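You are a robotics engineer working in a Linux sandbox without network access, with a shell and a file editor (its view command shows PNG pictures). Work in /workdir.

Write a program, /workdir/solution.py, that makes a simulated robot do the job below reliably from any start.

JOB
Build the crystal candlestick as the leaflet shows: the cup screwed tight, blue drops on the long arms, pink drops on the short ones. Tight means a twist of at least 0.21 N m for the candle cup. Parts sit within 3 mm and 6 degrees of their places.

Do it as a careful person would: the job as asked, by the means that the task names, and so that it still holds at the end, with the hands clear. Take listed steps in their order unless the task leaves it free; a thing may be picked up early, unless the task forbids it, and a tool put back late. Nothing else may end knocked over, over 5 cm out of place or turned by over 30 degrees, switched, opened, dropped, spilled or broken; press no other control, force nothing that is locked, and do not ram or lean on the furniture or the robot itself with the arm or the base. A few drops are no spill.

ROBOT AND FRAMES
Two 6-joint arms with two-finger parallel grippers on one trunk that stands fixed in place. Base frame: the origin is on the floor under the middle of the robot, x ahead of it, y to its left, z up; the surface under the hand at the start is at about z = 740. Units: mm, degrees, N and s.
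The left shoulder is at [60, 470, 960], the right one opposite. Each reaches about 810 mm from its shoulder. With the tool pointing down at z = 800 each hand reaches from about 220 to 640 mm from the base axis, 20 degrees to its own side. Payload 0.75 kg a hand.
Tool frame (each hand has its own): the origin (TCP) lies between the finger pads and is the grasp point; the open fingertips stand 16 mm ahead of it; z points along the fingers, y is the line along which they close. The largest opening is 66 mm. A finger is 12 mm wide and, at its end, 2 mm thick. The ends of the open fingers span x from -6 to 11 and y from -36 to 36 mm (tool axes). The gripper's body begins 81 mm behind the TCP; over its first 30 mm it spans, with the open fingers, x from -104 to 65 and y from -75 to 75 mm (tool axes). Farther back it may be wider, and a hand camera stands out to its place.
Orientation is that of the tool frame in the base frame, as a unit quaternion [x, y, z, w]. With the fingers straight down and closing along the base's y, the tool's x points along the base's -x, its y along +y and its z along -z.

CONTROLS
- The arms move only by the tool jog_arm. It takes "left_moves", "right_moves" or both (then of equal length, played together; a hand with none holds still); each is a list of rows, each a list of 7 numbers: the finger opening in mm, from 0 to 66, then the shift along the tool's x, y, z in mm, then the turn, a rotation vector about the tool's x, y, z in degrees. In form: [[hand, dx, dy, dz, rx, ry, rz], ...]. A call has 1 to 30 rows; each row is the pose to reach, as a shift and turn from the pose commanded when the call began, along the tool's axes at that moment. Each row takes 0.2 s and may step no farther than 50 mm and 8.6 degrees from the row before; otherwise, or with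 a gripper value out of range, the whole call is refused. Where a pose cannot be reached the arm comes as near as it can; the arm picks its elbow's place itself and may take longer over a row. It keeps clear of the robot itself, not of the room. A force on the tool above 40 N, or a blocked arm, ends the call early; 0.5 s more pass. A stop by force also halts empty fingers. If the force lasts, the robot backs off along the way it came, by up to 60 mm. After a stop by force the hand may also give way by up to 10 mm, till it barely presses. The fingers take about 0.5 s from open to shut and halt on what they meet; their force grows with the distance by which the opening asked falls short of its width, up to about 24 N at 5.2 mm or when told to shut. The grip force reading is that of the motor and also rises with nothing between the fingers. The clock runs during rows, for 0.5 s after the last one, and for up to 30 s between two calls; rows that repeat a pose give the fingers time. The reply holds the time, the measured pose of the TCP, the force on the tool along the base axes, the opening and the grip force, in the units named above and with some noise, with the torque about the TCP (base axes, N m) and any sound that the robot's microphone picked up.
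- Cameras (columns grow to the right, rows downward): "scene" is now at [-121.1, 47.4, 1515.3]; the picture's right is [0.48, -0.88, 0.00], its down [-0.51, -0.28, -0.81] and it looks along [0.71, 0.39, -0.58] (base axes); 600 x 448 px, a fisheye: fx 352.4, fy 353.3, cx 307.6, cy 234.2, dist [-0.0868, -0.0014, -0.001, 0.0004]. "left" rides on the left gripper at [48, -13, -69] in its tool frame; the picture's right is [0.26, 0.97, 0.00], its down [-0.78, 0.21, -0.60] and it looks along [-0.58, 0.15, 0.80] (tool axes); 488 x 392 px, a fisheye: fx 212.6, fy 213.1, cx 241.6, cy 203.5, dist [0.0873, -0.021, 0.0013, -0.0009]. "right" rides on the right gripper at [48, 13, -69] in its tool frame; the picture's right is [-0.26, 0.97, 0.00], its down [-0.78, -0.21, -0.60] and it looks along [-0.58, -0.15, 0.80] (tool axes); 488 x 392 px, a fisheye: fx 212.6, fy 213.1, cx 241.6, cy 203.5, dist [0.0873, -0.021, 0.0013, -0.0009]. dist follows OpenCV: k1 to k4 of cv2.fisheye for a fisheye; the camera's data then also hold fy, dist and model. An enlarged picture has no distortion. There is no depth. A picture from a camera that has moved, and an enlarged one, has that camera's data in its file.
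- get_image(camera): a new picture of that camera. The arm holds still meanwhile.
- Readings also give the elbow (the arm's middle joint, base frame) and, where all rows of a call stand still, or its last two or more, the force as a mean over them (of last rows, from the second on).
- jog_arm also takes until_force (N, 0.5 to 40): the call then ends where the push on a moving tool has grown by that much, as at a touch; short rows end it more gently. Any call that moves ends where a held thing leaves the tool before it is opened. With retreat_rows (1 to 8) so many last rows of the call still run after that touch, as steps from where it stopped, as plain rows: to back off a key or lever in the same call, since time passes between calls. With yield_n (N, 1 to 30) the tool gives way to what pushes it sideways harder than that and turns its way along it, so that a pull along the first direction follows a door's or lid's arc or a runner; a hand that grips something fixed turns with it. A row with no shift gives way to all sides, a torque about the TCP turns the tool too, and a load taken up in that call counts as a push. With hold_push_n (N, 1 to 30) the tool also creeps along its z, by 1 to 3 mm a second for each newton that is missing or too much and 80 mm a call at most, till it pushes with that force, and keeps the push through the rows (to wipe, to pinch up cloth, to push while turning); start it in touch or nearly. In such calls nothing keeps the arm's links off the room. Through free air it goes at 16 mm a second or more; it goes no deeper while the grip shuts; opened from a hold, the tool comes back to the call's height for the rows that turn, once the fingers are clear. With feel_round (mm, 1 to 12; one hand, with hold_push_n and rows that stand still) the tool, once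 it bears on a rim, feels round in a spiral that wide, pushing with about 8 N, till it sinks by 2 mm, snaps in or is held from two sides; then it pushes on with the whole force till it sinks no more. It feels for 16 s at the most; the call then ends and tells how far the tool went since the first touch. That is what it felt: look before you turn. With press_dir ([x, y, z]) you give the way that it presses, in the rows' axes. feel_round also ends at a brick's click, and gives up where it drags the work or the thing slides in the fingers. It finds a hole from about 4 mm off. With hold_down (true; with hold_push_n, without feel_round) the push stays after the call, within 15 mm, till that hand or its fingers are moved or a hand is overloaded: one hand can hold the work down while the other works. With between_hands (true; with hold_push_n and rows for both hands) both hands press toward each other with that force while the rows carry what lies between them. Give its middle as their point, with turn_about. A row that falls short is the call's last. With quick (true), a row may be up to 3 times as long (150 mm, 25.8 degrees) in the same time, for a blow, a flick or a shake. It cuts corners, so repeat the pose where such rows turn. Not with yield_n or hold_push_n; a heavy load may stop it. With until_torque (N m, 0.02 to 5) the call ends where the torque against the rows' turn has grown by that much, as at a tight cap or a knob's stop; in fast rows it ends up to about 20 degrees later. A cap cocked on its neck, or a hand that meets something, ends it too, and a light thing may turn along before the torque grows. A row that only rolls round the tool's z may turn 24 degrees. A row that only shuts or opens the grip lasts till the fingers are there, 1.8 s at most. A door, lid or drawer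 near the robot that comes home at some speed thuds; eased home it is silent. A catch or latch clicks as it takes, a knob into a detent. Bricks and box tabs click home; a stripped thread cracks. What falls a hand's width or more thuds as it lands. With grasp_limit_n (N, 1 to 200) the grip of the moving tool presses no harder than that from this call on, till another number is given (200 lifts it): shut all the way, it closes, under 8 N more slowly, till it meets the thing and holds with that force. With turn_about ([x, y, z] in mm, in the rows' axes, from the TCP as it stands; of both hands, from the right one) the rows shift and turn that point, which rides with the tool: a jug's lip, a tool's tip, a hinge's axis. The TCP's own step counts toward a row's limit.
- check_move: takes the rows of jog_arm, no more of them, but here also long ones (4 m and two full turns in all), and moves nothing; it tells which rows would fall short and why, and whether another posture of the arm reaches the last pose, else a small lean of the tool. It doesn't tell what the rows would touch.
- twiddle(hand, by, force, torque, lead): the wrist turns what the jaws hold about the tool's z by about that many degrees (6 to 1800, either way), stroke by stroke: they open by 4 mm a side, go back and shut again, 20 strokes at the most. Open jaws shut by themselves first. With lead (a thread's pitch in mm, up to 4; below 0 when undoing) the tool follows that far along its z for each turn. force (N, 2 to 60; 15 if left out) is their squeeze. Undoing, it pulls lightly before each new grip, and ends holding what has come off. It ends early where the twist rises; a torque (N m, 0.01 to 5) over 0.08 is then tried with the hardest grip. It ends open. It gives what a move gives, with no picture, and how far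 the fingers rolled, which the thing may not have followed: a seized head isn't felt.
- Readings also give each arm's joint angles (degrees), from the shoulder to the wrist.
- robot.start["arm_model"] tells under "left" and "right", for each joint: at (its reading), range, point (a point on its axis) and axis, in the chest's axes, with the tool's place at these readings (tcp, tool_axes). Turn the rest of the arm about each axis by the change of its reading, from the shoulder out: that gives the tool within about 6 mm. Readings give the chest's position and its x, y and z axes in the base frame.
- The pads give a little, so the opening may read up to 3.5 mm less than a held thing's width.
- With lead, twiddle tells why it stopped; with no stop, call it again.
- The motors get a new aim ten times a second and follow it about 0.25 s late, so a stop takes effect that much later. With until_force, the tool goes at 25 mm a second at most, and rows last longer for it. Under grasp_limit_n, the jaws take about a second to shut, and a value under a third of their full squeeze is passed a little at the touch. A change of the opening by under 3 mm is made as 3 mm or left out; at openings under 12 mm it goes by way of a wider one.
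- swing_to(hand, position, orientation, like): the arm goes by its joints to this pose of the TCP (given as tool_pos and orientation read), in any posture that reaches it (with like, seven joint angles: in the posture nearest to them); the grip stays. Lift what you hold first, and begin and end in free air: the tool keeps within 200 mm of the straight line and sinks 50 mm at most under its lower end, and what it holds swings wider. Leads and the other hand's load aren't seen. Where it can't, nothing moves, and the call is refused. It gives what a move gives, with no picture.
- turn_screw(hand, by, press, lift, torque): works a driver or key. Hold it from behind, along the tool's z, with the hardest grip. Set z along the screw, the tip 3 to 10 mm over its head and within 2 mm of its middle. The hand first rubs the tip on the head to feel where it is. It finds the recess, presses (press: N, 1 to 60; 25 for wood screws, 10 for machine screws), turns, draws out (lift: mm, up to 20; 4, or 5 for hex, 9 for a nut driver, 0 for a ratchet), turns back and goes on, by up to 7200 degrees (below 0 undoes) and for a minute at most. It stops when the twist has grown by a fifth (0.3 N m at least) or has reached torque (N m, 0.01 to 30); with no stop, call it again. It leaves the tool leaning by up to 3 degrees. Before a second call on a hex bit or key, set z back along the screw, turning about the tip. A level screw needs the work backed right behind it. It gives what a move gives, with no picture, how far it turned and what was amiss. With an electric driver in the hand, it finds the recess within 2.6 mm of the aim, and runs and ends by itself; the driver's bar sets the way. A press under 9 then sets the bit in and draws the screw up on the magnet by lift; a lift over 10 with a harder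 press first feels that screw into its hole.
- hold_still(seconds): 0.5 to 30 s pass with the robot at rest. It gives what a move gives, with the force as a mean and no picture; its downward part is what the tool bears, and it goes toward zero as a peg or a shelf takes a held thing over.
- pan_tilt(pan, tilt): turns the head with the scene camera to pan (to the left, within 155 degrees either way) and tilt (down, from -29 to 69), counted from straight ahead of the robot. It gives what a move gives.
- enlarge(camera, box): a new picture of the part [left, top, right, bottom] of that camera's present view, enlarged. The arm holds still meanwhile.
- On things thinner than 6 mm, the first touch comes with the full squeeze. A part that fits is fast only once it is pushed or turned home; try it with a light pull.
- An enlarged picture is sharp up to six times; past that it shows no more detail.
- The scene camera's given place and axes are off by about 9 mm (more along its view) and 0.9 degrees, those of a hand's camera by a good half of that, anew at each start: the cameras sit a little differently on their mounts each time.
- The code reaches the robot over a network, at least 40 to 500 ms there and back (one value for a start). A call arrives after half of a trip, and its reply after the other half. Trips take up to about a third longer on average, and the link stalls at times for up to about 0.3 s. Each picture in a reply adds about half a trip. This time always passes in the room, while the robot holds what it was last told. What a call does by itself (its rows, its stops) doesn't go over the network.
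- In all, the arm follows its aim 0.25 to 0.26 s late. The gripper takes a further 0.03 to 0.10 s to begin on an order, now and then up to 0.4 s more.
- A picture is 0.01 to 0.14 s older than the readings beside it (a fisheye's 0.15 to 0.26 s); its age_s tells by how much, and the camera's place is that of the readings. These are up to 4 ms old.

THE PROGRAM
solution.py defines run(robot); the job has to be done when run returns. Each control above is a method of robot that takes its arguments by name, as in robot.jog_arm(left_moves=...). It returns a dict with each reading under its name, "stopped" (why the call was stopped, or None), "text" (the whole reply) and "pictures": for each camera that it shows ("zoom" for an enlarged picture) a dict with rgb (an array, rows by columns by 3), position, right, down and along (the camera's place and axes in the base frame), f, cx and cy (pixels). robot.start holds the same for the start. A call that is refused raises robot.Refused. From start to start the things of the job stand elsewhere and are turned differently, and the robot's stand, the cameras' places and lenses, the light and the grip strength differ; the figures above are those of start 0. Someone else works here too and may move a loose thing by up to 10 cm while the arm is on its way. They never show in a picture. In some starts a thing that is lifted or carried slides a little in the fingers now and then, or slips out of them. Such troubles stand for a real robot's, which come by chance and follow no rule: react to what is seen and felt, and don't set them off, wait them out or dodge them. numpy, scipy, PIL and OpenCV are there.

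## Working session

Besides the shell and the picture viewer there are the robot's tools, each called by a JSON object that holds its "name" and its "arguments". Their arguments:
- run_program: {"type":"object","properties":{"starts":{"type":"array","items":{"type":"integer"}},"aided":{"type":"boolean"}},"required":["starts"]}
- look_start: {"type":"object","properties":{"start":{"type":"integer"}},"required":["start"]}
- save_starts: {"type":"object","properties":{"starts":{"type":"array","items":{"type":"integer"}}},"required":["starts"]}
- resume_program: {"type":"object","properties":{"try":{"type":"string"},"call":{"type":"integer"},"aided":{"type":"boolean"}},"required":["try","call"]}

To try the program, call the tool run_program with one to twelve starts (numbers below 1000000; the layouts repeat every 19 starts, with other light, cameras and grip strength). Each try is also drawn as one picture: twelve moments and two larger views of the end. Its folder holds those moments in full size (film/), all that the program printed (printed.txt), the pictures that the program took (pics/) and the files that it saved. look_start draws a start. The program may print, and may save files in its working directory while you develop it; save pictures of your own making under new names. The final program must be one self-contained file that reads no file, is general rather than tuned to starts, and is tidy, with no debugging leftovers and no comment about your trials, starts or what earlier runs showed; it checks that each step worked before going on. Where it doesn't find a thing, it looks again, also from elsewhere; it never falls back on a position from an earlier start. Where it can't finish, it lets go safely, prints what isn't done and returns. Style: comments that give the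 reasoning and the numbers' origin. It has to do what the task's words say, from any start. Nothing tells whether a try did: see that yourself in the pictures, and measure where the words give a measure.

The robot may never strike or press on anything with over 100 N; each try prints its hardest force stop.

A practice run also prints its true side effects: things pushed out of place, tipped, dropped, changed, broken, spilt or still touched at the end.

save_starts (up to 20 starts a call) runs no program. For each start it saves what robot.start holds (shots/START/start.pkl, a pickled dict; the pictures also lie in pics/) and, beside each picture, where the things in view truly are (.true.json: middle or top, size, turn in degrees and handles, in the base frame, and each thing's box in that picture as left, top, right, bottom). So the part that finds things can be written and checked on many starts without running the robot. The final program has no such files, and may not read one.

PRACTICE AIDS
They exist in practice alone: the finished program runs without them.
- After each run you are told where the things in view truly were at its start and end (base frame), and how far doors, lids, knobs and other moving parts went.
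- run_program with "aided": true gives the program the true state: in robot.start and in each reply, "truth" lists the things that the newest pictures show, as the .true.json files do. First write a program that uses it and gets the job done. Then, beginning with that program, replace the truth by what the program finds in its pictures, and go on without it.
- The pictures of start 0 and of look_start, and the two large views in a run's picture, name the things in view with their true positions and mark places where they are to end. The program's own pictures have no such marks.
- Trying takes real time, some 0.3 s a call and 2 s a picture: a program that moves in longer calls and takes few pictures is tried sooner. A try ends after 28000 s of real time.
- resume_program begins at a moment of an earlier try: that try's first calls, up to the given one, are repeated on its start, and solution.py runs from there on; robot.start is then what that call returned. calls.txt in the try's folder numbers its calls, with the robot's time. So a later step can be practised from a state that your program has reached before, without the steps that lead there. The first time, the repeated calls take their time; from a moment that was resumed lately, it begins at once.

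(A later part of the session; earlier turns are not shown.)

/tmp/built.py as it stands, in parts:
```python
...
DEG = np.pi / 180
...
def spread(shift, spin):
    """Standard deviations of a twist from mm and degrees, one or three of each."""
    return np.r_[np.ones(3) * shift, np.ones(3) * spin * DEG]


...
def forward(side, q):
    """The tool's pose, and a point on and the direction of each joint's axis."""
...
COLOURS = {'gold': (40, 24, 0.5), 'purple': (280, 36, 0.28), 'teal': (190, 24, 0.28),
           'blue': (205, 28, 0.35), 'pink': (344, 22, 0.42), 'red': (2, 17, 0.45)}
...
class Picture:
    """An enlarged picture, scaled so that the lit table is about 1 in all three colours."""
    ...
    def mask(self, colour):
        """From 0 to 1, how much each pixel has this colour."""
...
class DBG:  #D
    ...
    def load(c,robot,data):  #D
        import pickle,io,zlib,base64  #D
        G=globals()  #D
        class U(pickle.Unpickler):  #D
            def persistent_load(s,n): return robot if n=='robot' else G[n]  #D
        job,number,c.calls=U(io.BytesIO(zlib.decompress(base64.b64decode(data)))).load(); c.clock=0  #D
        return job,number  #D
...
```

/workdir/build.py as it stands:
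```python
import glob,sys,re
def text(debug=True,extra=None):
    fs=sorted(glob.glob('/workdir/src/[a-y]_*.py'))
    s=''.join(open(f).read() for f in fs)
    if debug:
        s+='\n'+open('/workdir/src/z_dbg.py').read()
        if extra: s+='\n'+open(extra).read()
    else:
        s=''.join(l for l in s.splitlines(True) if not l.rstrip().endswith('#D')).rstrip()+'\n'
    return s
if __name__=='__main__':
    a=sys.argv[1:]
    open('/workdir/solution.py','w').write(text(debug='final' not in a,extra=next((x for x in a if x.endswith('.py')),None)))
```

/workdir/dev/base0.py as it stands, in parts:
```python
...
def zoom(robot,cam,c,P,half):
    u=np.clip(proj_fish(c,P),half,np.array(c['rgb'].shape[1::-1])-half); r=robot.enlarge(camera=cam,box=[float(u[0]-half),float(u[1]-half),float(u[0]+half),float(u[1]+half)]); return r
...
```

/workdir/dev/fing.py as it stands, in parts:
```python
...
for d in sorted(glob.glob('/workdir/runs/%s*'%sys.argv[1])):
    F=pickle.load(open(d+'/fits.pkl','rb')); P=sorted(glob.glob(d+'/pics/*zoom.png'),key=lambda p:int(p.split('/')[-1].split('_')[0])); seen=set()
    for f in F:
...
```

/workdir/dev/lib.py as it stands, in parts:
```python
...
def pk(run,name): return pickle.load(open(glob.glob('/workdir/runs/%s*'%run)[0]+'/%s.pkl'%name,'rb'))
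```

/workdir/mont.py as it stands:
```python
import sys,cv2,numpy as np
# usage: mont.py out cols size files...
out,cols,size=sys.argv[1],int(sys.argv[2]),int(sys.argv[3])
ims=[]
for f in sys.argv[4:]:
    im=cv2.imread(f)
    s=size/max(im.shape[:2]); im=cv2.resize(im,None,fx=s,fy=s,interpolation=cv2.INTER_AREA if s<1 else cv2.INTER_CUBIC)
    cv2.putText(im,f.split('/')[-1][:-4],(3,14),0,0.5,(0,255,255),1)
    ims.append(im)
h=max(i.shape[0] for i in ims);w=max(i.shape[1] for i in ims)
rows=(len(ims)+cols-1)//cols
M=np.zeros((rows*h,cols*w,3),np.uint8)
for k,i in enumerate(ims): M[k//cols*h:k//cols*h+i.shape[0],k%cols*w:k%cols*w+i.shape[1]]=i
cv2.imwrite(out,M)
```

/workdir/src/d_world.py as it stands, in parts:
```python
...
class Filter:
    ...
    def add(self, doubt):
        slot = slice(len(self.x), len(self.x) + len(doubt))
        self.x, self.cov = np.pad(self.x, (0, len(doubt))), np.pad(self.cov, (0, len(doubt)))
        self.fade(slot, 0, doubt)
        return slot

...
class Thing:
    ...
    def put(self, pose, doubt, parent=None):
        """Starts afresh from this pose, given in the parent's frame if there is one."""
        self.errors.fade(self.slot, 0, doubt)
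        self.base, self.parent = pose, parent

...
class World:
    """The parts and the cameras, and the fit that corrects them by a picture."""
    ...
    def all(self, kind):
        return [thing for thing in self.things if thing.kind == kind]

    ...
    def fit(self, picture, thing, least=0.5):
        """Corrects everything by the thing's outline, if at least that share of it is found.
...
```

{"name": "run_program", "arguments": {"starts": [20,21,22,23,24,25,26,27,28,29,30,31], "aided": true}}

```text
start 20: the program ran to its end; ended at 1256 s after 737 calls; force stops 0; side effects: none; picture: runs/030_start20/film.png
truly, at the start (base frame, mm): candlestick foot middle [500.0, -65.0, 817.0], turned 158.0 degrees; round stem bead middle [296.0, 148.0, 761.0], turned -83.0 degrees; long stem bead middle [625.0, -138.0, 768.0], turned -105.0 degrees; hook crown middle [516.0, 167.0, 748.0], turned -60.0 degrees; candle middle [371.0, 23.0, 775.0], turned -159.0 degrees; long prism drop middle [378.0, -181.0, 789.0], turned -4.0 degrees; long prism drop middle [424.0, -184.0, 789.0], turned -4.0 degrees; long prism drop middle [470.0, -187.0, 789.0], turned -4.0 degrees; long prism drop middle [516.0, -190.0, 789.0], turned -4.0 degrees; short prism drop middle [431.0, -317.0, 778.0], turned 16.0 degrees; short prism drop middle [476.0, -304.0, 778.0], turned 16.0 degrees; short prism drop middle [520.0, -291.0, 778.0], turned 16.0 degrees; short prism drop middle [564.0, -278.0, 778.0], turned 16.0 degrees; candle cup middle [386.0, -52.0, 755.0], turned -15.0 degrees; drop holder middle [498.0, -298.0, 753.0], turned -74.0 degrees; drop holder middle [447.0, -185.0, 753.0], turned -94.0 degrees
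truly, at the end (base frame, mm): candlestick foot middle [327.0, 36.0, 817.0], turned 165.0 degrees; round stem bead middle [327.0, 36.0, 793.0], turned -59.0 degrees; long stem bead middle [327.0, 36.0, 842.0], turned -85.0 degrees; hook crown middle [328.0, 35.0, 878.0], turned -106.0 degrees; candle middle [327.0, 36.0, 934.0], turned 164.0 degrees; long prism drop middle [307.0, -39.0, 834.0], turned 74.0 degrees; long prism drop middle [401.0, 15.0, 834.0], turned 164.0 degrees; long prism drop middle [347.0, 108.0, 834.0], turned -106.0 degrees; long prism drop middle [254.0, 55.0, 834.0], turned -16.0 degrees; short prism drop middle [300.0, 83.0, 845.0], turned -61.0 degrees; short prism drop middle [374.0, 62.0, 845.0], turned -151.0 degrees; short prism drop middle [280.0, 7.0, 845.0], turned 29.0 degrees; short prism drop middle [355.0, -12.0, 845.0], turned 118.0 degrees; candle cup middle [327.0, 36.0, 901.0], turned 51.0 degrees; drop holder middle [497.0, -298.0, 753.0], turned -74.0 degrees
The candlestick is built; the cup took 0.28 N m.

start 21: the program ran to its end; ended at 1122 s after 705 calls; force stops 0; side effects: none; picture: runs/030_start21/film.png
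truly, at the start (base frame, mm): candlestick foot middle [331.0, 77.0, 817.0], turned -104.0 degrees; round stem bead middle [206.0, 260.0, 761.0], turned 124.0 degrees; long stem bead middle [464.0, 127.0, 768.0], turned -99.0 degrees; hook crown middle [416.0, 412.0, 748.0], turned 162.0 degrees; candle middle [504.0, -11.0, 775.0], turned -14.0 degrees; long prism drop middle [286.0, -47.0, 789.0], turned 3.0 degrees; long prism drop middle [332.0, -45.0, 789.0], turned 3.0 degrees; long prism drop middle [378.0, -43.0, 789.0], turned 3.0 degrees; long prism drop middle [424.0, -40.0, 789.0], turned 3.0 degrees; short prism drop middle [312.0, -143.0, 778.0], turned -13.0 degrees; short prism drop middle [357.0, -153.0, 778.0], turned -13.0 degrees; short prism drop middle [401.0, -164.0, 778.0], turned -13.0 degrees; short prism drop middle [446.0, -175.0, 778.0], turned -13.0 degrees; candle cup middle [415.0, 203.0, 755.0], turned -48.0 degrees; drop holder middle [355.0, -44.0, 753.0], turned -87.0 degrees; drop holder middle [379.0, -159.0, 753.0], turned -103.0 degrees
truly, at the end (base frame, mm): candlestick foot middle [308.0, 142.0, 817.0], turned -35.0 degrees; round stem bead middle [308.0, 142.0, 793.0], turned -10.0 degrees; long stem bead middle [309.0, 142.0, 842.0], turned -71.0 degrees; hook crown middle [308.0, 142.0, 878.0], turned 145.0 degrees; candle middle [309.0, 141.0, 934.0], turned -19.0 degrees; long prism drop middle [248.0, 184.0, 834.0], turned -36.0 degrees; long prism drop middle [372.0, 99.0, 834.0], turned 144.0 degrees; long prism drop middle [351.0, 205.0, 834.0], turned -125.0 degrees; long prism drop middle [267.0, 81.0, 834.0], turned 55.0 degrees; short prism drop middle [298.0, 196.0, 845.0], turned -81.0 degrees;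 short prism drop middle [255.0, 132.0, 845.0], turned 10.0 degrees; candle cup middle [308.0, 142.0, 901.0], turned -75.0 degrees; sample sign middle [600.0, 418.0, 757.0], turned -84.0 degrees
Could not stand the foot within reach: the cup is not where it was.
The candlestick is built; the cup took 0.27 N m.

start 22: the program ran to its end; ended at 1566 s after 841 calls; force stops 0; side effects: none; picture: runs/030_start22/film.png
truly, at the start (base frame, mm): candlestick foot middle [469.0, 10.0, 817.0], turned -93.0 degrees; round stem bead middle [582.0, -11.0, 761.0], turned -121.0 degrees; long stem bead middle [499.0, -339.0, 768.0], turned 83.0 degrees; hook crown middle [463.0, 250.0, 748.0], turned 167.0 degrees; candle middle [346.0, -32.0, 775.0], turned 165.0 degrees; long prism drop middle [314.0, -106.0, 789.0], turned -10.0 degrees; long prism drop middle [359.0, -114.0, 789.0], turned -10.0 degrees; long prism drop middle [405.0, -122.0, 789.0], turned -10.0 degrees; long prism drop middle [450.0, -130.0, 789.0], turned -10.0 degrees; short prism drop middle [427.0, -209.0, 778.0], turned -8.0 degrees; short prism drop middle [473.0, -216.0, 778.0], turned -8.0 degrees; short prism drop middle [519.0, -222.0, 778.0], turned -8.0 degrees; short prism drop middle [564.0, -229.0, 778.0], turned -8.0 degrees; candle cup middle [599.0, -98.0, 755.0], turned -108.0 degrees; drop holder middle [382.0, -118.0, 753.0], turned -100.0 degrees; drop holder middle [496.0, -219.0, 753.0], turned -98.0 degrees
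truly, at the end (base frame, mm): candlestick foot middle [319.0, 130.0, 817.0], turned 121.0 degrees; round stem bead middle [319.0, 130.0, 793.0], turned 123.0 degrees; long stem bead middle [319.0, 130.0, 842.0], turned -87.0 degrees; hook crown middle [319.0, 130.0, 878.0], turned -60.0 degrees; candle middle [319.0, 130.0, 934.0], turned -164.0 degrees; long prism drop middle [279.0, 197.0, 834.0], turned -60.0 degrees; long prism drop middle [255.0, 91.0, 834.0], turned 30.0 degrees; long prism drop middle [357.0, 67.0, 834.0], turned 118.0 degrees; long prism drop middle [384.0, 169.0, 834.0], turned -150.0 degrees; short prism drop middle [371.0, 117.0, 845.0], turned 165.0 degrees; short prism drop middle [332.0, 183.0, 845.0], turned -106.0 degrees; short prism drop middle [267.0, 143.0, 845.0], turned -15.0 degrees; short prism drop middle [306.0, 77.0, 845.0], turned 75.0 degrees; candle cup middle [319.0, 130.0, 901.0], turned 143.0 degrees; drop holder middle [495.0, -219.0, 753.0], turned -98.0 degrees
The candlestick is built; the cup took 0.32 N m.

start 23: the program ran to its end; ended at 198 s after 120 calls; force stops 0; side effects: lustre olive is still touched; picture: runs/030_start23/film.png
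truly, at the start (base frame, mm): candlestick foot middle [350.0, 0.0, 817.0], turned 79.0 degrees; round stem bead middle [298.0, 157.0, 761.0], turned -14.0 degrees; long stem bead middle [390.0, 118.0, 768.0], turned 117.0 degrees; hook crown middle [526.0, 115.0, 748.0], turned -96.0 degrees; candle middle [560.0, -15.0, 775.0], turned 91.0 degrees; long prism drop middle [460.0, -112.0, 789.0], turned 1.0 degrees; long prism drop middle [506.0, -111.0, 789.0], turned 1.0 degrees; long prism drop middle [552.0, -110.0, 789.0], turned 1.0 degrees; long prism drop middle [598.0, -110.0, 789.0], turned 1.0 degrees; short prism drop middle [427.0, -213.0, 778.0], turned -13.0 degrees; short prism drop middle [472.0, -223.0, 778.0], turned -13.0 degrees; short prism drop middle [516.0, -234.0, 778.0], turned -13.0 degrees; short prism drop middle [561.0, -245.0, 778.0], turned -13.0 degrees; candle cup middle [482.0, -14.0, 755.0], turned 64.0 degrees; drop holder middle [494.0, -229.0, 753.0], turned -103.0 degrees; drop holder middle [529.0, -111.0, 753.0], turned -89.0 degrees
truly, at the end (base frame, mm): candlestick foot middle [306.0, 40.0, 817.0], turned 75.0 degrees; round stem bead middle [306.0, 40.0, 793.0], turned 34.0 degrees; long stem bead middle [289.0, 61.0, 948.0], turned 97.0 degrees; hook crown middle [526.0, 115.0, 748.0], turned -96.0 degrees; candle middle [560.0, -15.0, 775.0], turned 91.0 degrees; long prism drop middle [460.0, -112.0, 789.0], turned 1.0 degrees; long prism drop middle [506.0, -111.0, 789.0], turned 1.0 degrees; long prism drop middle [552.0, -110.0, 789.0], turned 1.0 degrees; short prism drop middle [427.0, -213.0, 778.0], turned -13.0 degrees; short prism drop middle [472.0, -223.0, 778.0], turned -13.0 degrees; short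 prism drop middle [516.0, -234.0, 778.0], turned -13.0 degrees; candle cup middle [482.0, -14.0, 755.0], turned 64.0 degrees; drop holder middle [529.0, -111.0, 753.0], turned -89.0 degrees; drop holder middle [494.0, -229.0, 753.0], turned -103.0 degrees
Could not put on the long bead: the left arm has not gone where it was sent.
Could not clear the hands: the left arm has not gone where it was sent.
Could not clear the hands: the left arm has not gone where it was sent.
Could not clear the hands: the left arm has not gone where it was sent.
Not done: put on the long bead, put on the crown, put on the cup, screw the cup tight, hang blue drop 1, hang blue drop 2, hang blue drop 3, hang blue drop 4, hang pink drop 1, hang pink drop 2, hang pink drop 3, hang pink drop 4, look the drops over, put in the candle, take the hands away

start 24: the program ran to its end; ended at 1174 s after 757 calls; force stops 0; side effects: none; picture: runs/030_start24/film.png
truly, at the start (base frame, mm): candlestick foot middle [550.0, 22.0, 817.0], turned 178.0 degrees; round stem bead middle [314.0, 106.0, 761.0], turned 152.0 degrees; long stem bead middle [572.0, -76.0, 768.0], turned -78.0 degrees; hook crown middle [465.0, 279.0, 748.0], turned 156.0 degrees; candle middle [355.0, -187.0, 775.0], turned 172.0 degrees; long prism drop middle [305.0, -111.0, 789.0], turned 28.0 degrees; long prism drop middle [346.0, -90.0, 789.0], turned 28.0 degrees; long prism drop middle [387.0, -68.0, 789.0], turned 28.0 degrees; long prism drop middle [427.0, -47.0, 789.0], turned 28.0 degrees; short prism drop middle [431.0, -284.0, 778.0], turned 22.0 degrees; short prism drop middle [473.0, -266.0, 778.0], turned 22.0 degrees; short prism drop middle [516.0, -249.0, 778.0],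 turned 22.0 degrees; short prism drop middle [558.0, -232.0, 778.0], turned 22.0 degrees; candle cup middle [428.0, 34.0, 755.0], turned 89.0 degrees; drop holder middle [366.0, -79.0, 753.0], turned -62.0 degrees; drop holder middle [494.0, -258.0, 753.0], turned -68.0 degrees
truly, at the end (base frame, mm): candlestick foot middle [324.0, 110.0, 817.0], turned 122.0 degrees; round stem bead middle [324.0, 110.0, 793.0], turned -162.0 degrees; long stem bead middle [325.0, 110.0, 842.0], turned -141.0 degrees; hook crown middle [324.0, 110.0, 878.0], turned 31.0 degrees; candle middle [324.0, 109.0, 934.0], turned 128.0 degrees; long prism drop middle [285.0, 173.0, 834.0], turned -59.0 degrees; long prism drop middle [260.0, 70.0, 834.0], turned 31.0 degrees; long prism drop middle [364.0, 47.0, 834.0], turned 122.0 degrees; long prism drop middle [388.0, 150.0, 834.0], turned -149.0 degrees; short prism drop middle [273.0, 122.0, 845.0], turned -14.0 degrees; short prism drop middle [312.0, 57.0, 845.0], turned 76.0 degrees; candle cup middle [324.0, 110.0, 901.0], turned 10.0 degrees; drop holder middle [493.0, -259.0, 753.0], turned -68.0 degrees
The candlestick is built; the cup took 0.28 N m.

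start 25: the program ran to its end; ended at 1279 s after 784 calls; force stops 0; side effects: none; picture: runs/030_start25/film.png
truly, at the start (base frame, mm): candlestick foot middle [444.0, 65.0, 817.0], turned 82.0 degrees; round stem bead middle [317.0, 161.0, 761.0], turned 4.0 degrees; long stem bead middle [294.0, -294.0, 768.0], turned -91.0 degrees; hook crown middle [505.0, 289.0, 748.0], turned -67.0 degrees; candle middle [455.0, -36.0, 775.0], turned -22.0 degrees; long prism drop middle [330.0, -128.0, 789.0], turned 9.0 degrees; long prism drop middle [375.0, -121.0, 789.0], turned 9.0 degrees; long prism drop middle [421.0, -115.0, 789.0], turned 9.0 degrees; long prism drop middle [466.0, -108.0, 789.0], turned 9.0 degrees; short prism drop middle [367.0, -206.0, 778.0], turned -11.0 degrees; short prism drop middle [412.0, -215.0, 778.0], turned -11.0 degrees; short prism drop middle [457.0, -224.0, 778.0], turned -11.0 degrees; short prism drop middle [502.0, -233.0, 778.0], turned -11.0 degrees; candle cup middle [290.0, -21.0, 755.0], turned -50.0 degrees; drop holder middle [398.0, -118.0, 753.0], turned -81.0 degrees; drop holder middle [435.0, -219.0, 753.0], turned -101.0 degrees
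truly, at the end (base frame, mm): candlestick foot middle [426.0, 121.0, 817.0], turned -67.0 degrees; round stem bead middle [425.0, 121.0, 793.0], turned -46.0 degrees; long stem bead middle [425.0, 122.0, 842.0], turned 28.0 degrees; hook crown middle [425.0, 122.0, 878.0], turned 112.0 degrees; candle middle [426.0, 121.0, 934.0], turned 18.0 degrees; long prism drop middle [396.0, 191.0, 834.0], turned -68.0 degrees; long prism drop middle [358.0, 92.0, 834.0], turned 22.0 degrees; long prism drop middle [455.0, 53.0, 834.0], turned 112.0 degrees; long prism drop middle [494.0, 151.0, 834.0], turned -159.0 degrees; short prism drop middle [475.0, 102.0, 845.0], turned 157.0 degrees; short prism drop middle [445.0, 171.0, 845.0], turned -113.0 degrees; short prism drop middle [376.0, 141.0, 845.0], turned -23.0 degrees; short prism drop middle [406.0, 73.0, 845.0], turned 67.0 degrees; candle cup middle [426.0, 121.0, 901.0], turned 151.0 degrees; drop holder middle [433.0, -221.0, 753.0], turned -101.0 degrees
Could not put on the round bead: the round bead is not where it was.
The candlestick is built; the cup took 0.31 N m.

start 26: the program ran to its end; ended at 1133 s after 732 calls; force stops 0; side effects: none; picture: runs/030_start26/film.png
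truly, at the start (base frame, mm): candlestick foot middle [554.0, 59.0, 817.0], turned -110.0 degrees; round stem bead middle [302.0, 259.0, 761.0], turned -116.0 degrees; long stem bead middle [326.0, -194.0, 768.0], turned -122.0 degrees; hook crown middle [459.0, 283.0, 748.0], turned 98.0 degrees; candle middle [331.0, 121.0, 775.0], turned -80.0 degrees; long prism drop middle [313.0, 3.0, 789.0], turned -26.0 degrees; long prism drop middle [354.0, -17.0, 789.0], turned -26.0 degrees; long prism drop middle [395.0, -38.0, 789.0], turned -26.0 degrees; long prism drop middle [436.0, -58.0, 789.0], turned -26.0 degrees; short prism drop middle [424.0, -230.0, 778.0], turned 11.0 degrees; short prism drop middle [469.0, -221.0, 778.0], turned 11.0 degrees; short prism drop middle [515.0, -212.0, 778.0], turned 11.0 degrees; short prism drop middle [560.0, -203.0, 778.0], turned 11.0 degrees; candle cup middle [406.0, 84.0, 755.0], turned -9.0 degrees; drop holder middle [374.0, -27.0, 753.0], turned -116.0 degrees; drop holder middle [492.0, -216.0, 753.0], turned -79.0 degrees
truly, at the end (base frame, mm): candlestick foot middle [350.0, 154.0, 817.0], turned -66.0 degrees; round stem bead middle [350.0, 154.0, 793.0], turned 37.0 degrees; long stem bead middle [350.0, 155.0, 842.0], turned -94.0 degrees; hook crown middle [350.0, 154.0, 878.0], turned 113.0 degrees; candle middle [349.0, 154.0, 934.0], turned -112.0 degrees; long prism drop middle [280.0, 124.0, 834.0], turned 23.0 degrees; long prism drop middle [420.0, 183.0, 834.0], turned 23.0 degrees; long prism drop middle [380.0, 86.0, 834.0], turned 114.0 degrees; long prism drop middle [319.0, 223.0, 834.0], turned -67.0 degrees; short prism drop middle [401.0, 135.0, 845.0], turned 158.0 degrees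; short prism drop middle [369.0, 206.0, 845.0], turned -112.0 degrees; short prism drop middle [299.0, 173.0, 845.0], turned -22.0 degrees; short prism drop middle [330.0, 103.0, 845.0], turned 67.0 degrees; candle cup middle [350.0, 154.0, 901.0], turned 3.0 degrees; drop holder middle [493.0, -217.0, 753.0], turned -79.0 degrees
Could not put on the crown: the crown is not where it was.
The candlestick is built; the cup took 0.28 N m.

start 27: the program ran to its end; ended at 1180 s after 785 calls; force stops 0; side effects: none; picture: runs/030_start27/film.png
truly, at the start (base frame, mm): candlestick foot middle [399.0, 54.0, 817.0], turned 1.0 degrees; round stem bead middle [397.0, 225.0, 761.0], turned -103.0 degrees; long stem bead middle [527.0, 25.0, 768.0], turned -26.0 degrees; hook crown middle [562.0, 247.0, 748.0], turned 82.0 degrees; candle middle [611.0, 94.0, 775.0], turned 73.0 degrees; long prism drop middle [503.0, -91.0, 789.0], turned -2.0 degrees; long prism drop middle [549.0, -93.0, 789.0], turned -2.0 degrees; long prism drop middle [595.0, -95.0, 789.0], turned -2.0 degrees; long prism drop middle [641.0, -97.0, 789.0], turned -2.0 degrees; short prism drop middle [309.0, -233.0, 778.0], turned -17.0 degrees; short prism drop middle [353.0, -246.0, 778.0], turned -17.0 degrees; short prism drop middle [397.0, -260.0, 778.0], turned -17.0 degrees; short prism drop middle [441.0, -273.0, 778.0], turned -17.0 degrees; candle cup middle [324.0, -145.0, 755.0], turned 102.0 degrees; drop holder middle [375.0, -253.0, 753.0], turned -107.0 degrees; drop holder middle [572.0, -94.0, 753.0], turned -92.0 degrees
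truly, at the end (base frame, mm): candlestick foot middle [333.0, 66.0, 817.0], turned -142.0 degrees; round stem bead middle [333.0, 66.0, 793.0], turned -161.0 degrees; long stem bead middle [332.0, 66.0, 842.0], turned -165.0 degrees; hook crown middle [333.0, 66.0, 878.0], turned -52.0 degrees; candle middle [333.0, 66.0, 934.0], turned 58.0 degrees; long prism drop middle [285.0, 125.0, 834.0], turned -52.0 degrees; long prism drop middle [274.0, 18.0, 834.0], turned 38.0 degrees; long prism drop middle [380.0, 7.0, 834.0], turned 128.0 degrees; long prism drop middle [392.0, 114.0, 834.0], turned -142.0 degrees; short prism drop middle [386.0, 60.0, 845.0], turned 173.0 degrees; short prism drop middle [338.0, 120.0, 845.0], turned -96.0 degrees; short prism drop middle [278.0, 71.0, 845.0], turned -6.0 degrees; short prism drop middle [327.0, 12.0, 845.0], turned 83.0 degrees; candle cup middle [333.0, 66.0, 901.0], turned 28.0 degrees; drop holder middle [376.0, -254.0, 753.0], turned -107.0 degrees
The candlestick is built; the cup took 0.29 N m.

start 28: the program ran to its end; ended at 1238 s after 784 calls; force stops 0; side effects: none; picture: runs/030_start28/film.png
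truly, at the start (base frame, mm): candlestick foot middle [525.0, -2.0, 817.0], turned 157.0 degrees; round stem bead middle [346.0, 55.0, 761.0], turned -131.0 degrees; long stem bead middle [632.0, -129.0, 768.0], turned 3.0 degrees; hook crown middle [533.0, 241.0, 748.0], turned 23.0 degrees; candle middle [368.0, -76.0, 775.0], turned 72.0 degrees; long prism drop middle [467.0, -191.0, 789.0], turned -7.0 degrees; long prism drop middle [513.0, -197.0, 789.0], turned -7.0 degrees; long prism drop middle [559.0, -202.0, 789.0], turned -7.0 degrees; long prism drop middle [604.0, -207.0, 789.0], turned -7.0 degrees; short prism drop middle [333.0, -298.0, 778.0], turned 10.0 degrees; short prism drop middle [378.0, -290.0, 778.0], turned 10.0 degrees; short prism drop middle [424.0, -282.0, 778.0], turned 10.0 degrees; short prism drop middle [469.0, -275.0, 778.0], turned 10.0 degrees; candle cup middle [313.0, -49.0, 755.0], turned 166.0 degrees; drop holder middle [401.0, -286.0, 753.0], turned -80.0 degrees; drop holder middle [536.0, -199.0, 753.0], turned -97.0 degrees
truly, at the end (base frame, mm): candlestick foot middle [313.0, 116.0, 817.0], turned 51.0 degrees; round stem bead middle [312.0, 116.0, 793.0], turned -111.0 degrees; long stem bead middle [312.0, 116.0, 842.0], turned -57.0 degrees; hook crown middle [312.0, 116.0, 878.0], turned -128.0 degrees; candle middle [313.0, 116.0, 934.0], turned 95.0 degrees; long prism drop middle [252.0, 162.0, 834.0], turned -38.0 degrees; long prism drop middle [266.0, 55.0, 834.0], turned 52.0 degrees; long prism drop middle [371.0, 71.0, 834.0], turned 141.0 degrees; long prism drop middle [358.0, 175.0, 834.0], turned -128.0 degrees; short prism drop middle [305.0, 171.0, 845.0], turned -86.0 degrees;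 short prism drop middle [258.0, 109.0, 845.0], turned 7.0 degrees; short prism drop middle [319.0, 62.0, 845.0], turned 96.0 degrees; candle cup middle [313.0, 116.0, 901.0], turned 56.0 degrees; drop holder middle [401.0, -286.0, 753.0], turned -80.0 degrees
The candlestick is built; the cup took 0.30 N m.

start 29: the program ran to its end; ended at 1467 s after 800 calls; force stops 0; side effects: none; picture: runs/030_start29/film.png
truly, at the start (base frame, mm): candlestick foot middle [544.0, 20.0, 817.0], turned -164.0 degrees; round stem bead middle [318.0, 161.0, 761.0], turned -98.0 degrees; long stem bead middle [350.0, 7.0, 768.0], turned -17.0 degrees; hook crown middle [477.0, 246.0, 748.0], turned 89.0 degrees; candle middle [586.0, -289.0, 775.0], turned -93.0 degrees; long prism drop middle [404.0, -104.0, 789.0], turned 6.0 degrees; long prism drop middle [450.0, -99.0, 789.0], turned 6.0 degrees; long prism drop middle [496.0, -95.0, 789.0], turned 6.0 degrees; long prism drop middle [541.0, -91.0, 789.0], turned 6.0 degrees; short prism drop middle [436.0, -180.0, 778.0], turned 0.0 degrees; short prism drop middle [482.0, -180.0, 778.0], turned 0.0 degrees; short prism drop middle [528.0, -180.0, 778.0], turned 0.0 degrees; short prism drop middle [574.0, -181.0, 778.0], turned 0.0 degrees; candle cup middle [347.0, -199.0, 755.0], turned 46.0 degrees; drop holder middle [505.0, -180.0, 753.0], turned -90.0 degrees; drop holder middle [473.0, -97.0, 753.0], turned -84.0 degrees
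truly, at the end (base frame, mm): candlestick foot middle [338.0, 125.0, 817.0], turned 13.0 degrees; round stem bead middle [338.0, 125.0, 793.0], turned -93.0 degrees; long stem bead middle [339.0, 125.0, 842.0], turned -138.0 degrees; hook crown middle [339.0, 125.0, 878.0], turned -78.0 degrees; candle middle [339.0, 125.0, 934.0], turned -102.0 degrees; long prism drop middle [322.0, 199.0, 834.0], turned -78.0 degrees; long prism drop middle [265.0, 108.0, 834.0], turned 11.0 degrees; long prism drop middle [356.0, 51.0, 834.0], turned 102.0 degrees; short prism drop middle [368.0, 172.0, 845.0], turned -123.0 degrees; short prism drop middle [292.0, 154.0, 845.0], turned -33.0 degrees; short prism drop middle [309.0, 78.0, 845.0], turned 57.0 degrees; candle cup middle [338.0, 125.0, 901.0], turned -73.0 degrees
Could not put on the cup: the cup is not where it was.
The candlestick is built; the cup took 0.30 N m.

start 30: the program ran to its end; ended at 1129 s after 713 calls; force stops 0; side effects: none; picture: runs/030_start30/film.png
truly, at the start (base frame, mm): candlestick foot middle [403.0, 22.0, 817.0], turned 13.0 degrees; round stem bead middle [467.0, 177.0, 761.0], turned -71.0 degrees; long stem bead middle [277.0, -224.0, 768.0], turned -116.0 degrees; hook crown middle [379.0, 375.0, 748.0], turned -102.0 degrees; candle middle [403.0, 118.0, 775.0], turned -114.0 degrees; long prism drop middle [380.0, -136.0, 789.0], turned 10.0 degrees; long prism drop middle [426.0, -127.0, 789.0], turned 10.0 degrees; long prism drop middle [471.0, -119.0, 789.0], turned 10.0 degrees; long prism drop middle [516.0, -111.0, 789.0], turned 10.0 degrees; short prism drop middle [377.0, -235.0, 778.0], turned 12.0 degrees; short prism drop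 middle [422.0, -226.0, 778.0], turned 12.0 degrees; short prism drop middle [467.0, -217.0, 778.0], turned 12.0 degrees; short prism drop middle [512.0, -208.0, 778.0], turned 12.0 degrees; candle cup middle [564.0, 83.0, 755.0], turned 28.0 degrees; drop holder middle [448.0, -123.0, 753.0], turned -80.0 degrees; drop holder middle [445.0, -221.0, 753.0], turned -78.0 degrees
truly, at the end (base frame, mm): candlestick foot middle [313.0, 43.0, 817.0], turned -24.0 degrees; round stem bead middle [313.0, 43.0, 793.0], turned -15.0 degrees; long stem bead middle [313.0, 42.0, 842.0], turned 133.0 degrees; hook crown middle [313.0, 42.0, 878.0], turned 156.0 degrees; candle middle [313.0, 43.0, 934.0], turned -158.0 degrees; long prism drop middle [283.0, -27.0, 834.0], turned 66.0 degrees; long prism drop middle [383.0, 12.0, 834.0], turned 156.0 degrees; long prism drop middle [343.0, 112.0, 834.0], turned -114.0 degrees; long prism drop middle [243.0, 72.0, 834.0], turned -24.0 degrees; short prism drop middle [293.0, 93.0, 845.0], turned -69.0 degrees; short prism drop middle [363.0, 62.0, 845.0], turned -160.0 degrees; short prism drop middle [263.0, 22.0, 845.0], turned 21.0 degrees; short prism drop middle [333.0, -8.0, 845.0], turned 110.0 degrees; candle cup middle [313.0, 43.0, 901.0], turned -72.0 degrees; drop holder middle [443.0, -222.0, 753.0], turned -78.0 degrees
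Could not stand the foot within reach: the foot is not where it was.
The candlestick is built; the cup took 0.29 N m.

start 31: the program ran to its end; ended at 1179 s after 757 calls; force stops 0; side effects: none; picture: runs/030_start31/film.png
truly, at the start (base frame, mm): candlestick foot middle [568.0, 108.0, 817.0], turned 63.0 degrees; round stem bead middle [310.0, 168.0, 761.0], turned -154.0 degrees; long stem bead middle [564.0, -90.0, 768.0], turned -115.0 degrees; hook crown middle [505.0, 340.0, 748.0], turned -165.0 degrees; candle middle [447.0, -22.0, 775.0], turned -93.0 degrees; long prism drop middle [283.0, -86.0, 789.0], turned -6.0 degrees; long prism drop middle [329.0, -91.0, 789.0], turned -6.0 degrees; long prism drop middle [375.0, -95.0, 789.0], turned -6.0 degrees; long prism drop middle [420.0, -100.0, 789.0], turned -6.0 degrees; short prism drop middle [439.0, -169.0, 778.0], turned -2.0 degrees; short prism drop middle [485.0, -170.0, 778.0], turned -2.0 degrees; short prism drop middle [531.0, -171.0, 778.0], turned -2.0 degrees; short prism drop middle [577.0, -172.0, 778.0], turned -2.0 degrees; candle cup middle [418.0, 114.0, 755.0], turned 124.0 degrees; drop holder middle [352.0, -93.0, 753.0], turned -96.0 degrees; drop holder middle [508.0, -171.0, 753.0], turned -92.0 degrees
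truly, at the end (base frame, mm): candlestick foot middle [312.0, 108.0, 817.0], turned -24.0 degrees; round stem bead middle [312.0, 108.0, 793.0], turned -89.0 degrees; long stem bead middle [312.0, 108.0, 842.0], turned -125.0 degrees; hook crown middle [312.0, 108.0, 878.0], turned 66.0 degrees; candle middle [312.0, 108.0, 934.0], turned -53.0 degrees; long prism drop middle [242.0, 139.0, 834.0], turned -24.0 degrees; long prism drop middle [381.0, 78.0, 834.0], turned 156.0 degrees; long prism drop middle [281.0, 38.0, 834.0], turned 66.0 degrees; long prism drop middle [342.0, 178.0, 834.0], turned -114.0 degrees; short prism drop middle [362.0, 128.0, 845.0], turned -159.0 degrees; short prism drop middle [292.0, 159.0, 845.0], turned -69.0 degrees; short prism drop middle [261.0, 88.0, 845.0], turned 20.0 degrees; short prism drop middle [332.0, 57.0, 845.0], turned 111.0 degrees; candle cup middle [312.0, 108.0, 901.0], turned 17.0 degrees
The candlestick is built; the cup took 0.28 N m.
```

```bash
cd /workdir && python3 rep.py 030 110 | grep -v "not where it was"; grep -v "fit#" runs/030_start23/log.txt | tail -16 | cut -c1-200; python3 - <<'E'
exec(open('/workdir/dev/lib.py').read())
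M=pk('030_start23','moves')
for m in M[-12:]: print(m['side'][0],m['n'],'q',(m['q']/DEG).round(1),'aim',(m['aim']/DEG).round(1),'F',m['F'],forward(m['side'],m['q'])[0][:3,3].round())
E
tail -14 runs/030_start23/calls.txt | cut -c1-200
```

```text
030_start20 | tight 0.28 | strokes 5 | turns 45 90 90 45 90 | off  (9) | seat 8 | aims 5 | dev 1.3 0.3 -0.9 0.0 0.9 -0.5 1.4 0.9 tilt<=3 yaw<=2 | rej {'fingers': 2}
030_start21 | tight 0.27 | strokes 5 | turns 105 105 90 | off  (5) | seat 9 | aims 5 | dev -2.8 1.1 0.3 -2.5 0.9 0.9 -0.1 1.1 tilt<=3 yaw<=1 | rej {'fingers': 1, 'cup': 2}
     == call 55 t 85 search round bead
     == call 70 t 119 search round bead
030_start22 | tight 0.21 0.32 | strokes 5 | turns 90 90 90 60 90 90 | off  (10) | seat 12 | aims 5 | dev 2.0 -1.1 -2.4 -0.2 -0.4 0.6 -0.4 0.6 tilt<=3 yaw<=3 | rej {}
030_start23 | tight  | strokes 0 | turns  | off  (0) | seat 0 | aims 1 | rej {'fingers': 3, 'long bead': 2}
     == call 113 t 190 SETBACK put on the long bead the left arm has not gone where it was sent
     == call 115 t 192 SETBACK clear the hands the left arm has not gone where it was sent
     == call 117 t 195 SETBACK clear the hands the left arm has not gone where it was sent
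     == call 119 t 198 SETBACK clear the hands the left arm has not gone where it was sent
030_start24 | tight 0.28 | strokes 5 | turns 105 90 60 90 90 | off  (5) | seat 8 | aims 5 | dev -1.9 -0.5 -1.4 -0.5 0.3 0.3 -1.6 0.3 tilt<=3 yaw<=1 | rej {'fingers': 2}
030_start25 | tight 0.31 | strokes 5 | turns 90 90 75 60 90 90 | off -8 (12) | seat 10 | aims 5 | dev -0.5 -2.3 -1.4 -1.4 -0.8 -0.8 -0.8 -1.7 tilt<=4 yaw<=2 | rej {'fingers': 1, 'candle': 2, 'round bead': 2}
030_start26 | tight 0.28 | strokes 5 | turns 90 90 90 | off  (4) | seat 9 | aims 5 | dev 0.2 -0.2 -1.7 -0.4 0.4 1.4 0.4 0.8 tilt<=3 yaw<=2 | rej {'fingers': 3}
030_start27 | tight 0.29 | strokes 5 | turns 30 90 75 75 90 90 | off -9 (10) | seat 10 | aims 5 | dev 0.1 0.1 -0.6 0.1 -0.7 0.2 1.2 0.3 tilt<=3 yaw<=1 | rej {'fingers': 1, 'long bead': 1}
030_start28 | tight 0.30 | strokes 5 | turns 60 90 90 45 90 90 | off  (9) | seat 10 | aims 5 | dev 0.0 0.7 -2.2 -1.5 0.4 1.5 0.9 0.4 tilt<=3 yaw<=2 | rej {'fingers': 3}
030_start29 | tight 0.30 | strokes 5 | turns 45 90 75 90 75 90 | off  (7) | seat 9 | aims 7 | dev -0.2 -0.6 0.0 1.4 -0.6 1.5 0.8 1.5 tilt<=3 yaw<=2 | rej {'fingers': 2, 'cup': 2}
     == call 211 t 375 search pink holder
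030_start30 | tight 0.29 | strokes 5 | turns 75 75 75 60 90 | off -8 (7) | seat 8 | aims 5 | dev -0.3 0.4 -0.3 0.0 0.3 -0.3 0.0 0.3 tilt<=5 yaw<=1 | rej {'foot': 8}
030_start31 | tight 0.28 | strokes 5 | turns 225 120 75 | off  (3) | seat 9 | aims 6 | dev 0.6 -0.8 0.6 0.2 -0.1 0.8 0.8 0.8 tilt<=4 yaw<=1 | rej {'fingers': 1, 'cup': 1}
      settled 0 [-0.1 -0.2  0.5 -0.1  0.2  0.1]
== call 90 t 148 MARK over round bead None
   down to 146.0 is at [ -0.7   0.5 146.3] [1.0, -1.7, 3.1] TRUE [-2.  1.] z 147.0 yaw -41 tilt 3/0 foot [306.0, 40.0] 75
   down to 133.0 is at [ -0.6  -0.  134.2] [1.0, -1.6, 3.4] TRUE [-1.  1.] z 134.0 yaw -41 tilt 3/0 foot [306.0, 40.0] 75
   down to 48.0 is at [ 0.9 -1.  50.6] [1.6, -3.0, 4.5] TRUE [0. 0.] z 51.0 yaw -41 tilt 2/0 foot [306.0, 40.0] 75
== call 100 t 162 MARK put on the long bead None
== call 100 t 162 take long bead left tilt 0.0
      settled 0 [ 0.6  0.4 -0.9 -0.3  0.1 -0.4]
   width 31.2
== call 108 t 177 bring long bead
== call 113 t 190 SETBACK put on the long bead the left arm has not gone where it was sent
== call 115 t 192 SETBACK clear the hands the left arm has not gone where it was sent
== call 117 t 195 SETBACK clear the hands the left arm has not gone where it was sent
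== call 119 t 198 SETBACK clear the hands the left arm has not gone where it was sent
== call 119 t 198 END
   final round bead TRUE [0. 0.] z 32.0 yaw -41 tilt 0/0 foot [306.0, 40.0] 75
l 7 q [47.5 36.6 85.4 -0.1 56.2  2. ] aim [47.7 36.2 85.5 -0.2 56.   2.1] F [2.1, -2.1, 3.4] [389. 111. 807.]
l 6 q [47.5 39.8 86.  -0.1 52.4  1.6] aim [47.4 39.5 86.   0.2 52.2  1.3] F [1.8, -1.6, 2.8] [389. 110. 777.]
l 4 q [47.5 39.8 86.  -0.  52.4  1.5] aim [47.5 38.7 85.4 -0.1 52.5  1.5] F [-2.2, 3.6, -0.2] [389. 111. 777.]
l 6 q [47.6 36.9 85.2 -0.1 56.3  1.5] aim [47.5 34.7 84.4  0.1 56.6  1.3] F [1.3, -0.7, -6.4] [389. 110. 805.]
l 28 q [60.8 36.  55.9  0.4 87.   1.7] aim [60.8 33.6 56.4  0.3 86.3  1.5] F [8.7, -15.7, 1.1] [316.   8. 958.]
l 24 q [ 60.2  55.3  32.6   3.7 124.    2. ] aim [ 59.7  67.1  16.1   5.8 148.3   2.3] F [-9.1, 14.6, -4.6] [287.  53. 924.]
l 4 q [ 60.1  55.4  32.2   3.9 124.2   2. ] aim [ 60.2  53.9  32.2   3.8 124.1   2. ] F [7.4, -14.2, -3.1] [287.  52. 924.]
l 8 q [ 60.1  54.7  33.2   3.8 123.9   2. ] aim [ 60.   58.8  16.1   4.8 135.7   3.2] F [9.8, -16.7, -2.7] [286.  54. 927.]
l 4 q [ 60.1  54.   32.6   4.1 124.    2. ] aim [ 60.1  53.3  32.8   3.9 124.    1.9] F [-4.0, 4.6, -9.3] [287.  52. 935.]
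l 8 q [ 60.1  53.8  32.5   4.1 124.    2.1] aim [ 60.   56.   20.8   4.8 132.6   2.8] F [1.2, -2.2, -8.1] [287.  52. 937.]
l 4 q [ 60.1  52.5  32.    4.3 124.1   2. ] aim [ 60.1  52.4  32.1   4.2 124.1   2. ] F [-3.4, 5.8, -10.5] [287.  50. 949.]
l 9 q [ 60.1  52.4  31.7   4.3 124.3   2. ] aim [ 60.1  56.1  17.1   5.2 134.2   3.1] F [6.9, -12.2, -5.3] [287.  50. 952.]
107 175.3 s jog_arm
108 177.3 s jog_arm
109 183.8 s jog_arm
110 184.1 s enlarge
111 184.5 s enlarge
112 185.6 s enlarge
113 189.6 s jog_arm
114 191.1 s jog_arm
115 192.2 s jog_arm
116 193.7 s jog_arm
117 194.9 s jog_arm
118 196.4 s jog_arm
119 197.5 s jog_arm
120 197.7 s get_image
```

```bash
cd /workdir && grep "fit#" runs/030_start23/log.txt | tail -12 | cut -c1-170; N=$(grep "fit#" runs/030_start23/log.txt | tail -1 | sed 's/.*fit#\([0-9]*\).*/\1/'); echo $N; ls runs/030_start23/f*.jpg | tail -9; ls runs/030_start23/pics | tail -8
```

```text
   fit#75 left long bead n237 found 0.65 col 0.69 mah 15.0  [-0.  -1.7 10.3  0.1 -0.4  0.1]  err [ 0.1 -3.4  0.1] yaw -28 tilt 0/0
   fit#76 left long bead n234 found 0.54 col 0.73 mah 7.1  [ 0.2 -0.7  5.4  0.  -0.5  0.3]  err [ 0.3 -3.1  0. ] yaw -29 tilt 0/0
   fit#77 left long bead n217 found 0.56 col 0.68 mah 5.9 REJECTED [-0.2  0.6  2.8 -4.5 -1.2 -0.6] 
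   fit#78 left long bead n111 found 0.76 col 0.85 mah 14.2  [-0.6  7.7  1.2 -9.4  1.8 -2.1]  err [ 3.8 -8.2  5.3] yaw -9 tilt 54/1
   fit#79 left long bead n110 found 0.55 col 0.79 mah 1.1  [-0.3  3.4 -1.8 -1.9 -0.1  0.2]  err [ 1.1 -5.6  2.8] yaw -22 tilt 31/1
   fit#80 left long bead n108 found 0.54 col 0.81 mah 0.9  [ 0.2  1.1 -0.3 -0.2  1.  -0.2]  err [ 0.5 -4.2  1.1] yaw -24 tilt 14/1
   fit#81 left long bead n109 found 0.71 col 0.84 mah 1.5  [-0.2  0.8  3.  -5.6 -1.1 -0.7]  err [ 1.  -5.1 -0.6] yaw -26 tilt 5/1
   fit#82 left long bead n110 found 0.85 col 0.57 mah 3.5  [  0.6  -1.7   0.1 -13.6  -2.9  -1.8]  err [-0.7 -2.5 -0.9] yaw -26 tilt 1/1
   fit#83 left long bead n108 found 0.83 col 0.59 mah 12.1  [  0.5  -1.9   0.9 -26.4  -5.5  -4.2]  err [-0.7 -2.7 -1.3] yaw -26 tilt 3/1
   fit#84 left long bead n102 found 0.57 col 0.45 mah 12.3 REJECTED [ -0.9  -0.7   6.5 -25.2  -5.4  -4.2] 
   fit#85 left long bead n109 found 0.78 col 0.86 mah 1.0  [-0.1 -0.   2.6 -0.3  0.2 -0.1]  err [ 4.  -8.3  5.1] yaw -9 tilt 54/1
   fit#86 left foot n242 found 0.94 col 0.88 mah 0.3  [ 0.2 -0.1  1.3 -0.   0.  -0. ]  err [-1.3 -1.7 -0.5] yaw 0 tilt 0/0
86
runs/030_start23/f078.jpg
runs/030_start23/f079.jpg
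runs/030_start23/f080.jpg
runs/030_start23/f081.jpg
runs/030_start23/f082.jpg
runs/030_start23/f083.jpg
runs/030_start23/f084.jpg
runs/030_start23/f085.jpg
runs/030_start23/f086.jpg
132_zoom.json
132_zoom.png
133_zoom.json
133_zoom.png
134_zoom.json
134_zoom.png
143_scene.json
143_scene.png
```

```bash
cd /workdir && R=runs/030_start23; python3 mont.py /tmp/m.png 5 330 $R/f073.jpg $R/f075.jpg $R/f077.jpg $R/f081.jpg $R/f085.jpg && echo ok
```

```text
ok
```

View /tmp/m.png

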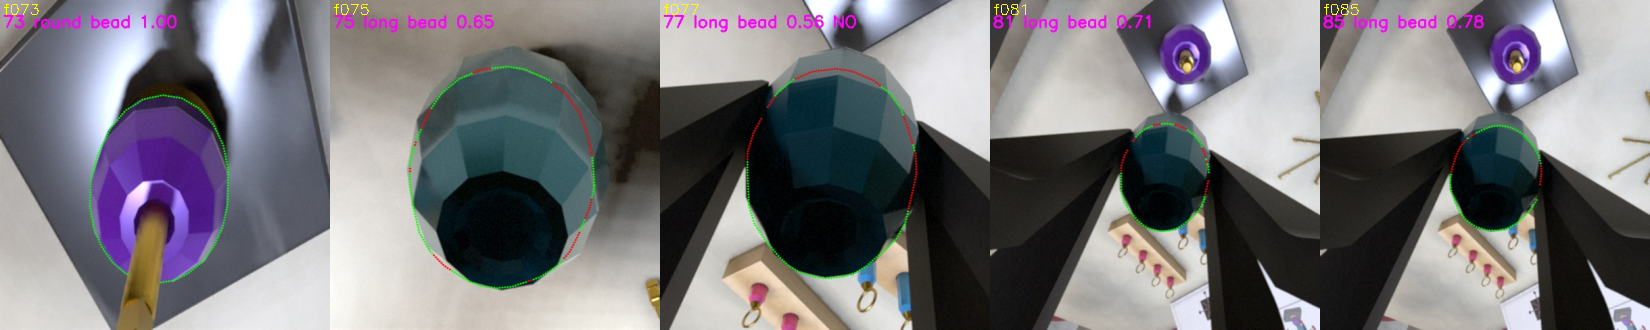

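```bash
cd /workdir && cat > /tmp/t.py <<'E'
exec(open('/workdir/dev/lib.py').read())
def getpic(run,n):
    d=glob.glob('/workdir/runs/%s*'%run)[0]; F={f['n']:f for f in pk(run,'fits')}; f=F[n]
    P=sorted(glob.glob(d+'/pics/*zoom.png'),key=lambda p:int(p.split('/')[-1].split('_')[0])); p=P[f['pic']-1]
    J=json.load(open(p[:-4]+'.json')); J['rgb']=cv2.imread(p)[...,::-1]; return Picture(None,J,f['white']),f
p,f=getpic('030_start23',75); print(f['white'])
for x in range(370,425,5): print(x,p.hsv[180,x].round(2),p.rgb[180,x].round(2),p.mask('teal')[180,x].round(2))
p,f=getpic('030_start23',77)
for y in range(55,125,6): print(y,p.hsv[y,265].round(2),p.rgb[y,265].round(2),p.mask('teal')[y,265].round(2))
E
python3 /tmp/t.py; for k in "long bead" "round bead" cup candle; do echo $k; grep -h "fit#[0-9]* \(left\|right\) $k n" runs/02[68]*/log.txt runs/030*/log.txt | sed 's/.*found //' | awk '{printf "%.1f\n",int($1*10)/10}' | sort | uniq -c | tr '\n' ' '; echo; done
```

```text
[1.09 1.   0.81]
370 [181.76   0.25   0.37] [0.26 0.34 0.34] 0.76
375 [180.4    0.25   0.37] [0.25 0.34 0.34] 0.81
380 [186.36   0.24   0.38] [0.27 0.34 0.36] 0.75
385 [186.53   0.25   0.38] [0.27 0.35 0.36] 0.82
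390 [188.03   0.25   0.35] [0.24 0.32 0.33] 0.76
395 [176.15   0.17   0.34] [0.28 0.34 0.34] 0.21
400 [93.78  0.07  0.26] [0.24 0.24 0.22] 0.0
405 [39.7   0.15  0.24] [0.22 0.21 0.18] 0.0
410 [39.13  0.13  0.25] [0.24 0.22 0.21] 0.0
415 [43.91  0.16  0.25] [0.23 0.22 0.18] 0.0
420 [42.54  0.12  0.25] [0.24 0.22 0.2 ] 0.0
55 [323.2    0.03   0.16] [0.15 0.13 0.14] 0.0
61 [261.84   0.06   0.2 ] [0.16 0.16 0.17] 0.0
67 [228.34   0.1    0.31] [0.26 0.26 0.29] 0.0
73 [203.36   0.11   0.49] [0.42 0.46 0.48] 0.0
79 [195.76   0.13   0.54] [0.45 0.5  0.52] 0.0
85 [189.62   0.13   0.54] [0.45 0.51 0.52] 0.0
91 [191.83   0.14   0.54] [0.46 0.51 0.52] 0.0
97 [194.24   0.15   0.53] [0.42 0.48 0.51] 0.08
103 [187.84   0.15   0.5 ] [0.4  0.47 0.48] 0.09
109 [192.1    0.2    0.47] [0.36 0.44 0.45] 0.43
115 [193.86   0.44   0.36] [0.19 0.31 0.35] 1.0
121 [193.72   0.45   0.36] [0.19 0.31 0.35] 1.0
long bead
      1 0.1       1 0.2       3 0.3       1 0.4      11 0.5      12 0.6      47 0.7      82 0.8      91 0.9       2 1.0 
round bead
      2 0.0       9 0.6      40 0.7      89 0.8     102 0.9      15 1.0 
cup
      5 0.0       2 0.3       3 0.6      13 0.7      81 0.8     153 0.9       3 1.0 
candle
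      1 0.0       1 0.1       1 0.2       2 0.5       2 0.6      24 0.7     109 0.8      75 0.9 
```

```bash
cd /workdir && cat > dev/replay.py <<'E'
exec(open('/workdir/dev/lib.py').read())
DBG.quiet=2
class Cam:
    def __init__(s,f,W): s.eye,s.name,s.tool,s.opening,s.W=f['eye'],f['cam'],f['tool'],f['w'],W
    def eye_rates(s): return np.zeros((6,len(s.W.errors.x)))
def records(runs,kind,hand=True):
    for d in sorted(sum((glob.glob('/workdir/runs/%s*'%r) for r in runs),[])):
        P=sorted(glob.glob(d+'/pics/*zoom.png'),key=lambda p:int(p.split('/')[-1].split('_')[0])); seen=set()
        for f in pickle.load(open(d+'/fits.pkl','rb')):
            if f['kind']==kind and (f['cam']!='scene')==hand and f['pic'] not in seen:
                seen.add(f['pic']); yield dict(f,run=d[14:],file=P[f['pic']-1])
def setup(f):
    W=World(); c=Cam(f,W); W.arms={c.name:c}; J=json.load(open(f['file'][:-4]+'.json')); J['rgb']=cv2.imread(f['file'])[...,::-1]
    t=W.all(f['kind'])[0]; t.put(f['pose'],spread(1.5,1.5)); return W,t,Picture(c,J,f['white'])
E
cat > /tmp/t.py <<'E'
import sys
exec(open('/workdir/dev/replay.py').read())
kind,col=sys.argv[1:3]; R=list(records(['026','028','030'],kind)); base=COLOURS[col]
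for full in eval(sys.argv[3]):
    COLOURS[col]=base[:2]+(full,); out=[]
    for f in R:
        W,t,p=setup(f); L={}
        DBG.fit=lambda pic,th,o,found,good,l: L.update(found=found,share=l['share'],z=l['twist'][2]/l['ray'][2] if 'twist' in l else 0)
        W.fit(p,t); out.append([L['found'],L['share'],L['z']*100])
    out=np.array(out); print(full,len(R),'found',np.percentile(out[:,0],[2,5,10,25,50]),'share',np.percentile(out[:,1],[2,5,10,25,50]),'size%',np.percentile(out[:,2],[2,10,50,90,98]))
E
export OMP_NUM_THREADS=1; python3 /tmp/t.py "long bead" teal "(0.28,0.2,0.15,0.11)" & python3 /tmp/t.py "round bead" purple "(0.28,0.2,0.15,0.11)" > /tmp/o2.txt; wait; cat /tmp/o2.txt
```

```text
0.28 230 found [0.5  0.58 0.65 0.76 0.84] share [0.39 0.44 0.52 0.66 0.79] size% [-1.71 -0.59  1.34  5.93 10.57]
0.2 230 found [0.55 0.6  0.69 0.78 0.88] share [0.48 0.56 0.6  0.71 0.86] size% [-1.72 -0.91  1.16  4.13  7.47]
0.15 230 found [0.55 0.61 0.7  0.82 0.9 ] share [0.55 0.6  0.65 0.76 0.88] size% [-1.9  -1.    0.93  3.1   6.48]
0.11 230 found [0.57 0.63 0.76 0.88 0.91] share [0.57 0.6  0.67 0.78 0.89] size% [-2.9  -1.61  0.7   2.67  4.96]
0.28 256 found [0.61 0.71 0.76 0.8  0.88] share [0.62 0.68 0.75 0.82 0.9 ] size% [-1.45  0.02  2.6   4.29  4.97]
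0.2 256 found [0.7  0.74 0.76 0.82 0.9 ] share [0.68 0.74 0.81 0.87 0.93] size% [-1.42 -0.18  2.36  4.14  4.61]
0.15 256 found [0.73 0.74 0.77 0.83 0.9 ] share [0.73 0.79 0.84 0.9  0.94] size% [-1.43 -0.25  2.29  4.07  4.55]
0.11 256 found [0.73 0.75 0.78 0.83 0.9 ] share [0.8  0.82 0.86 0.92 0.96] size% [-1.47 -0.37  2.24  4.09  4.51]
```

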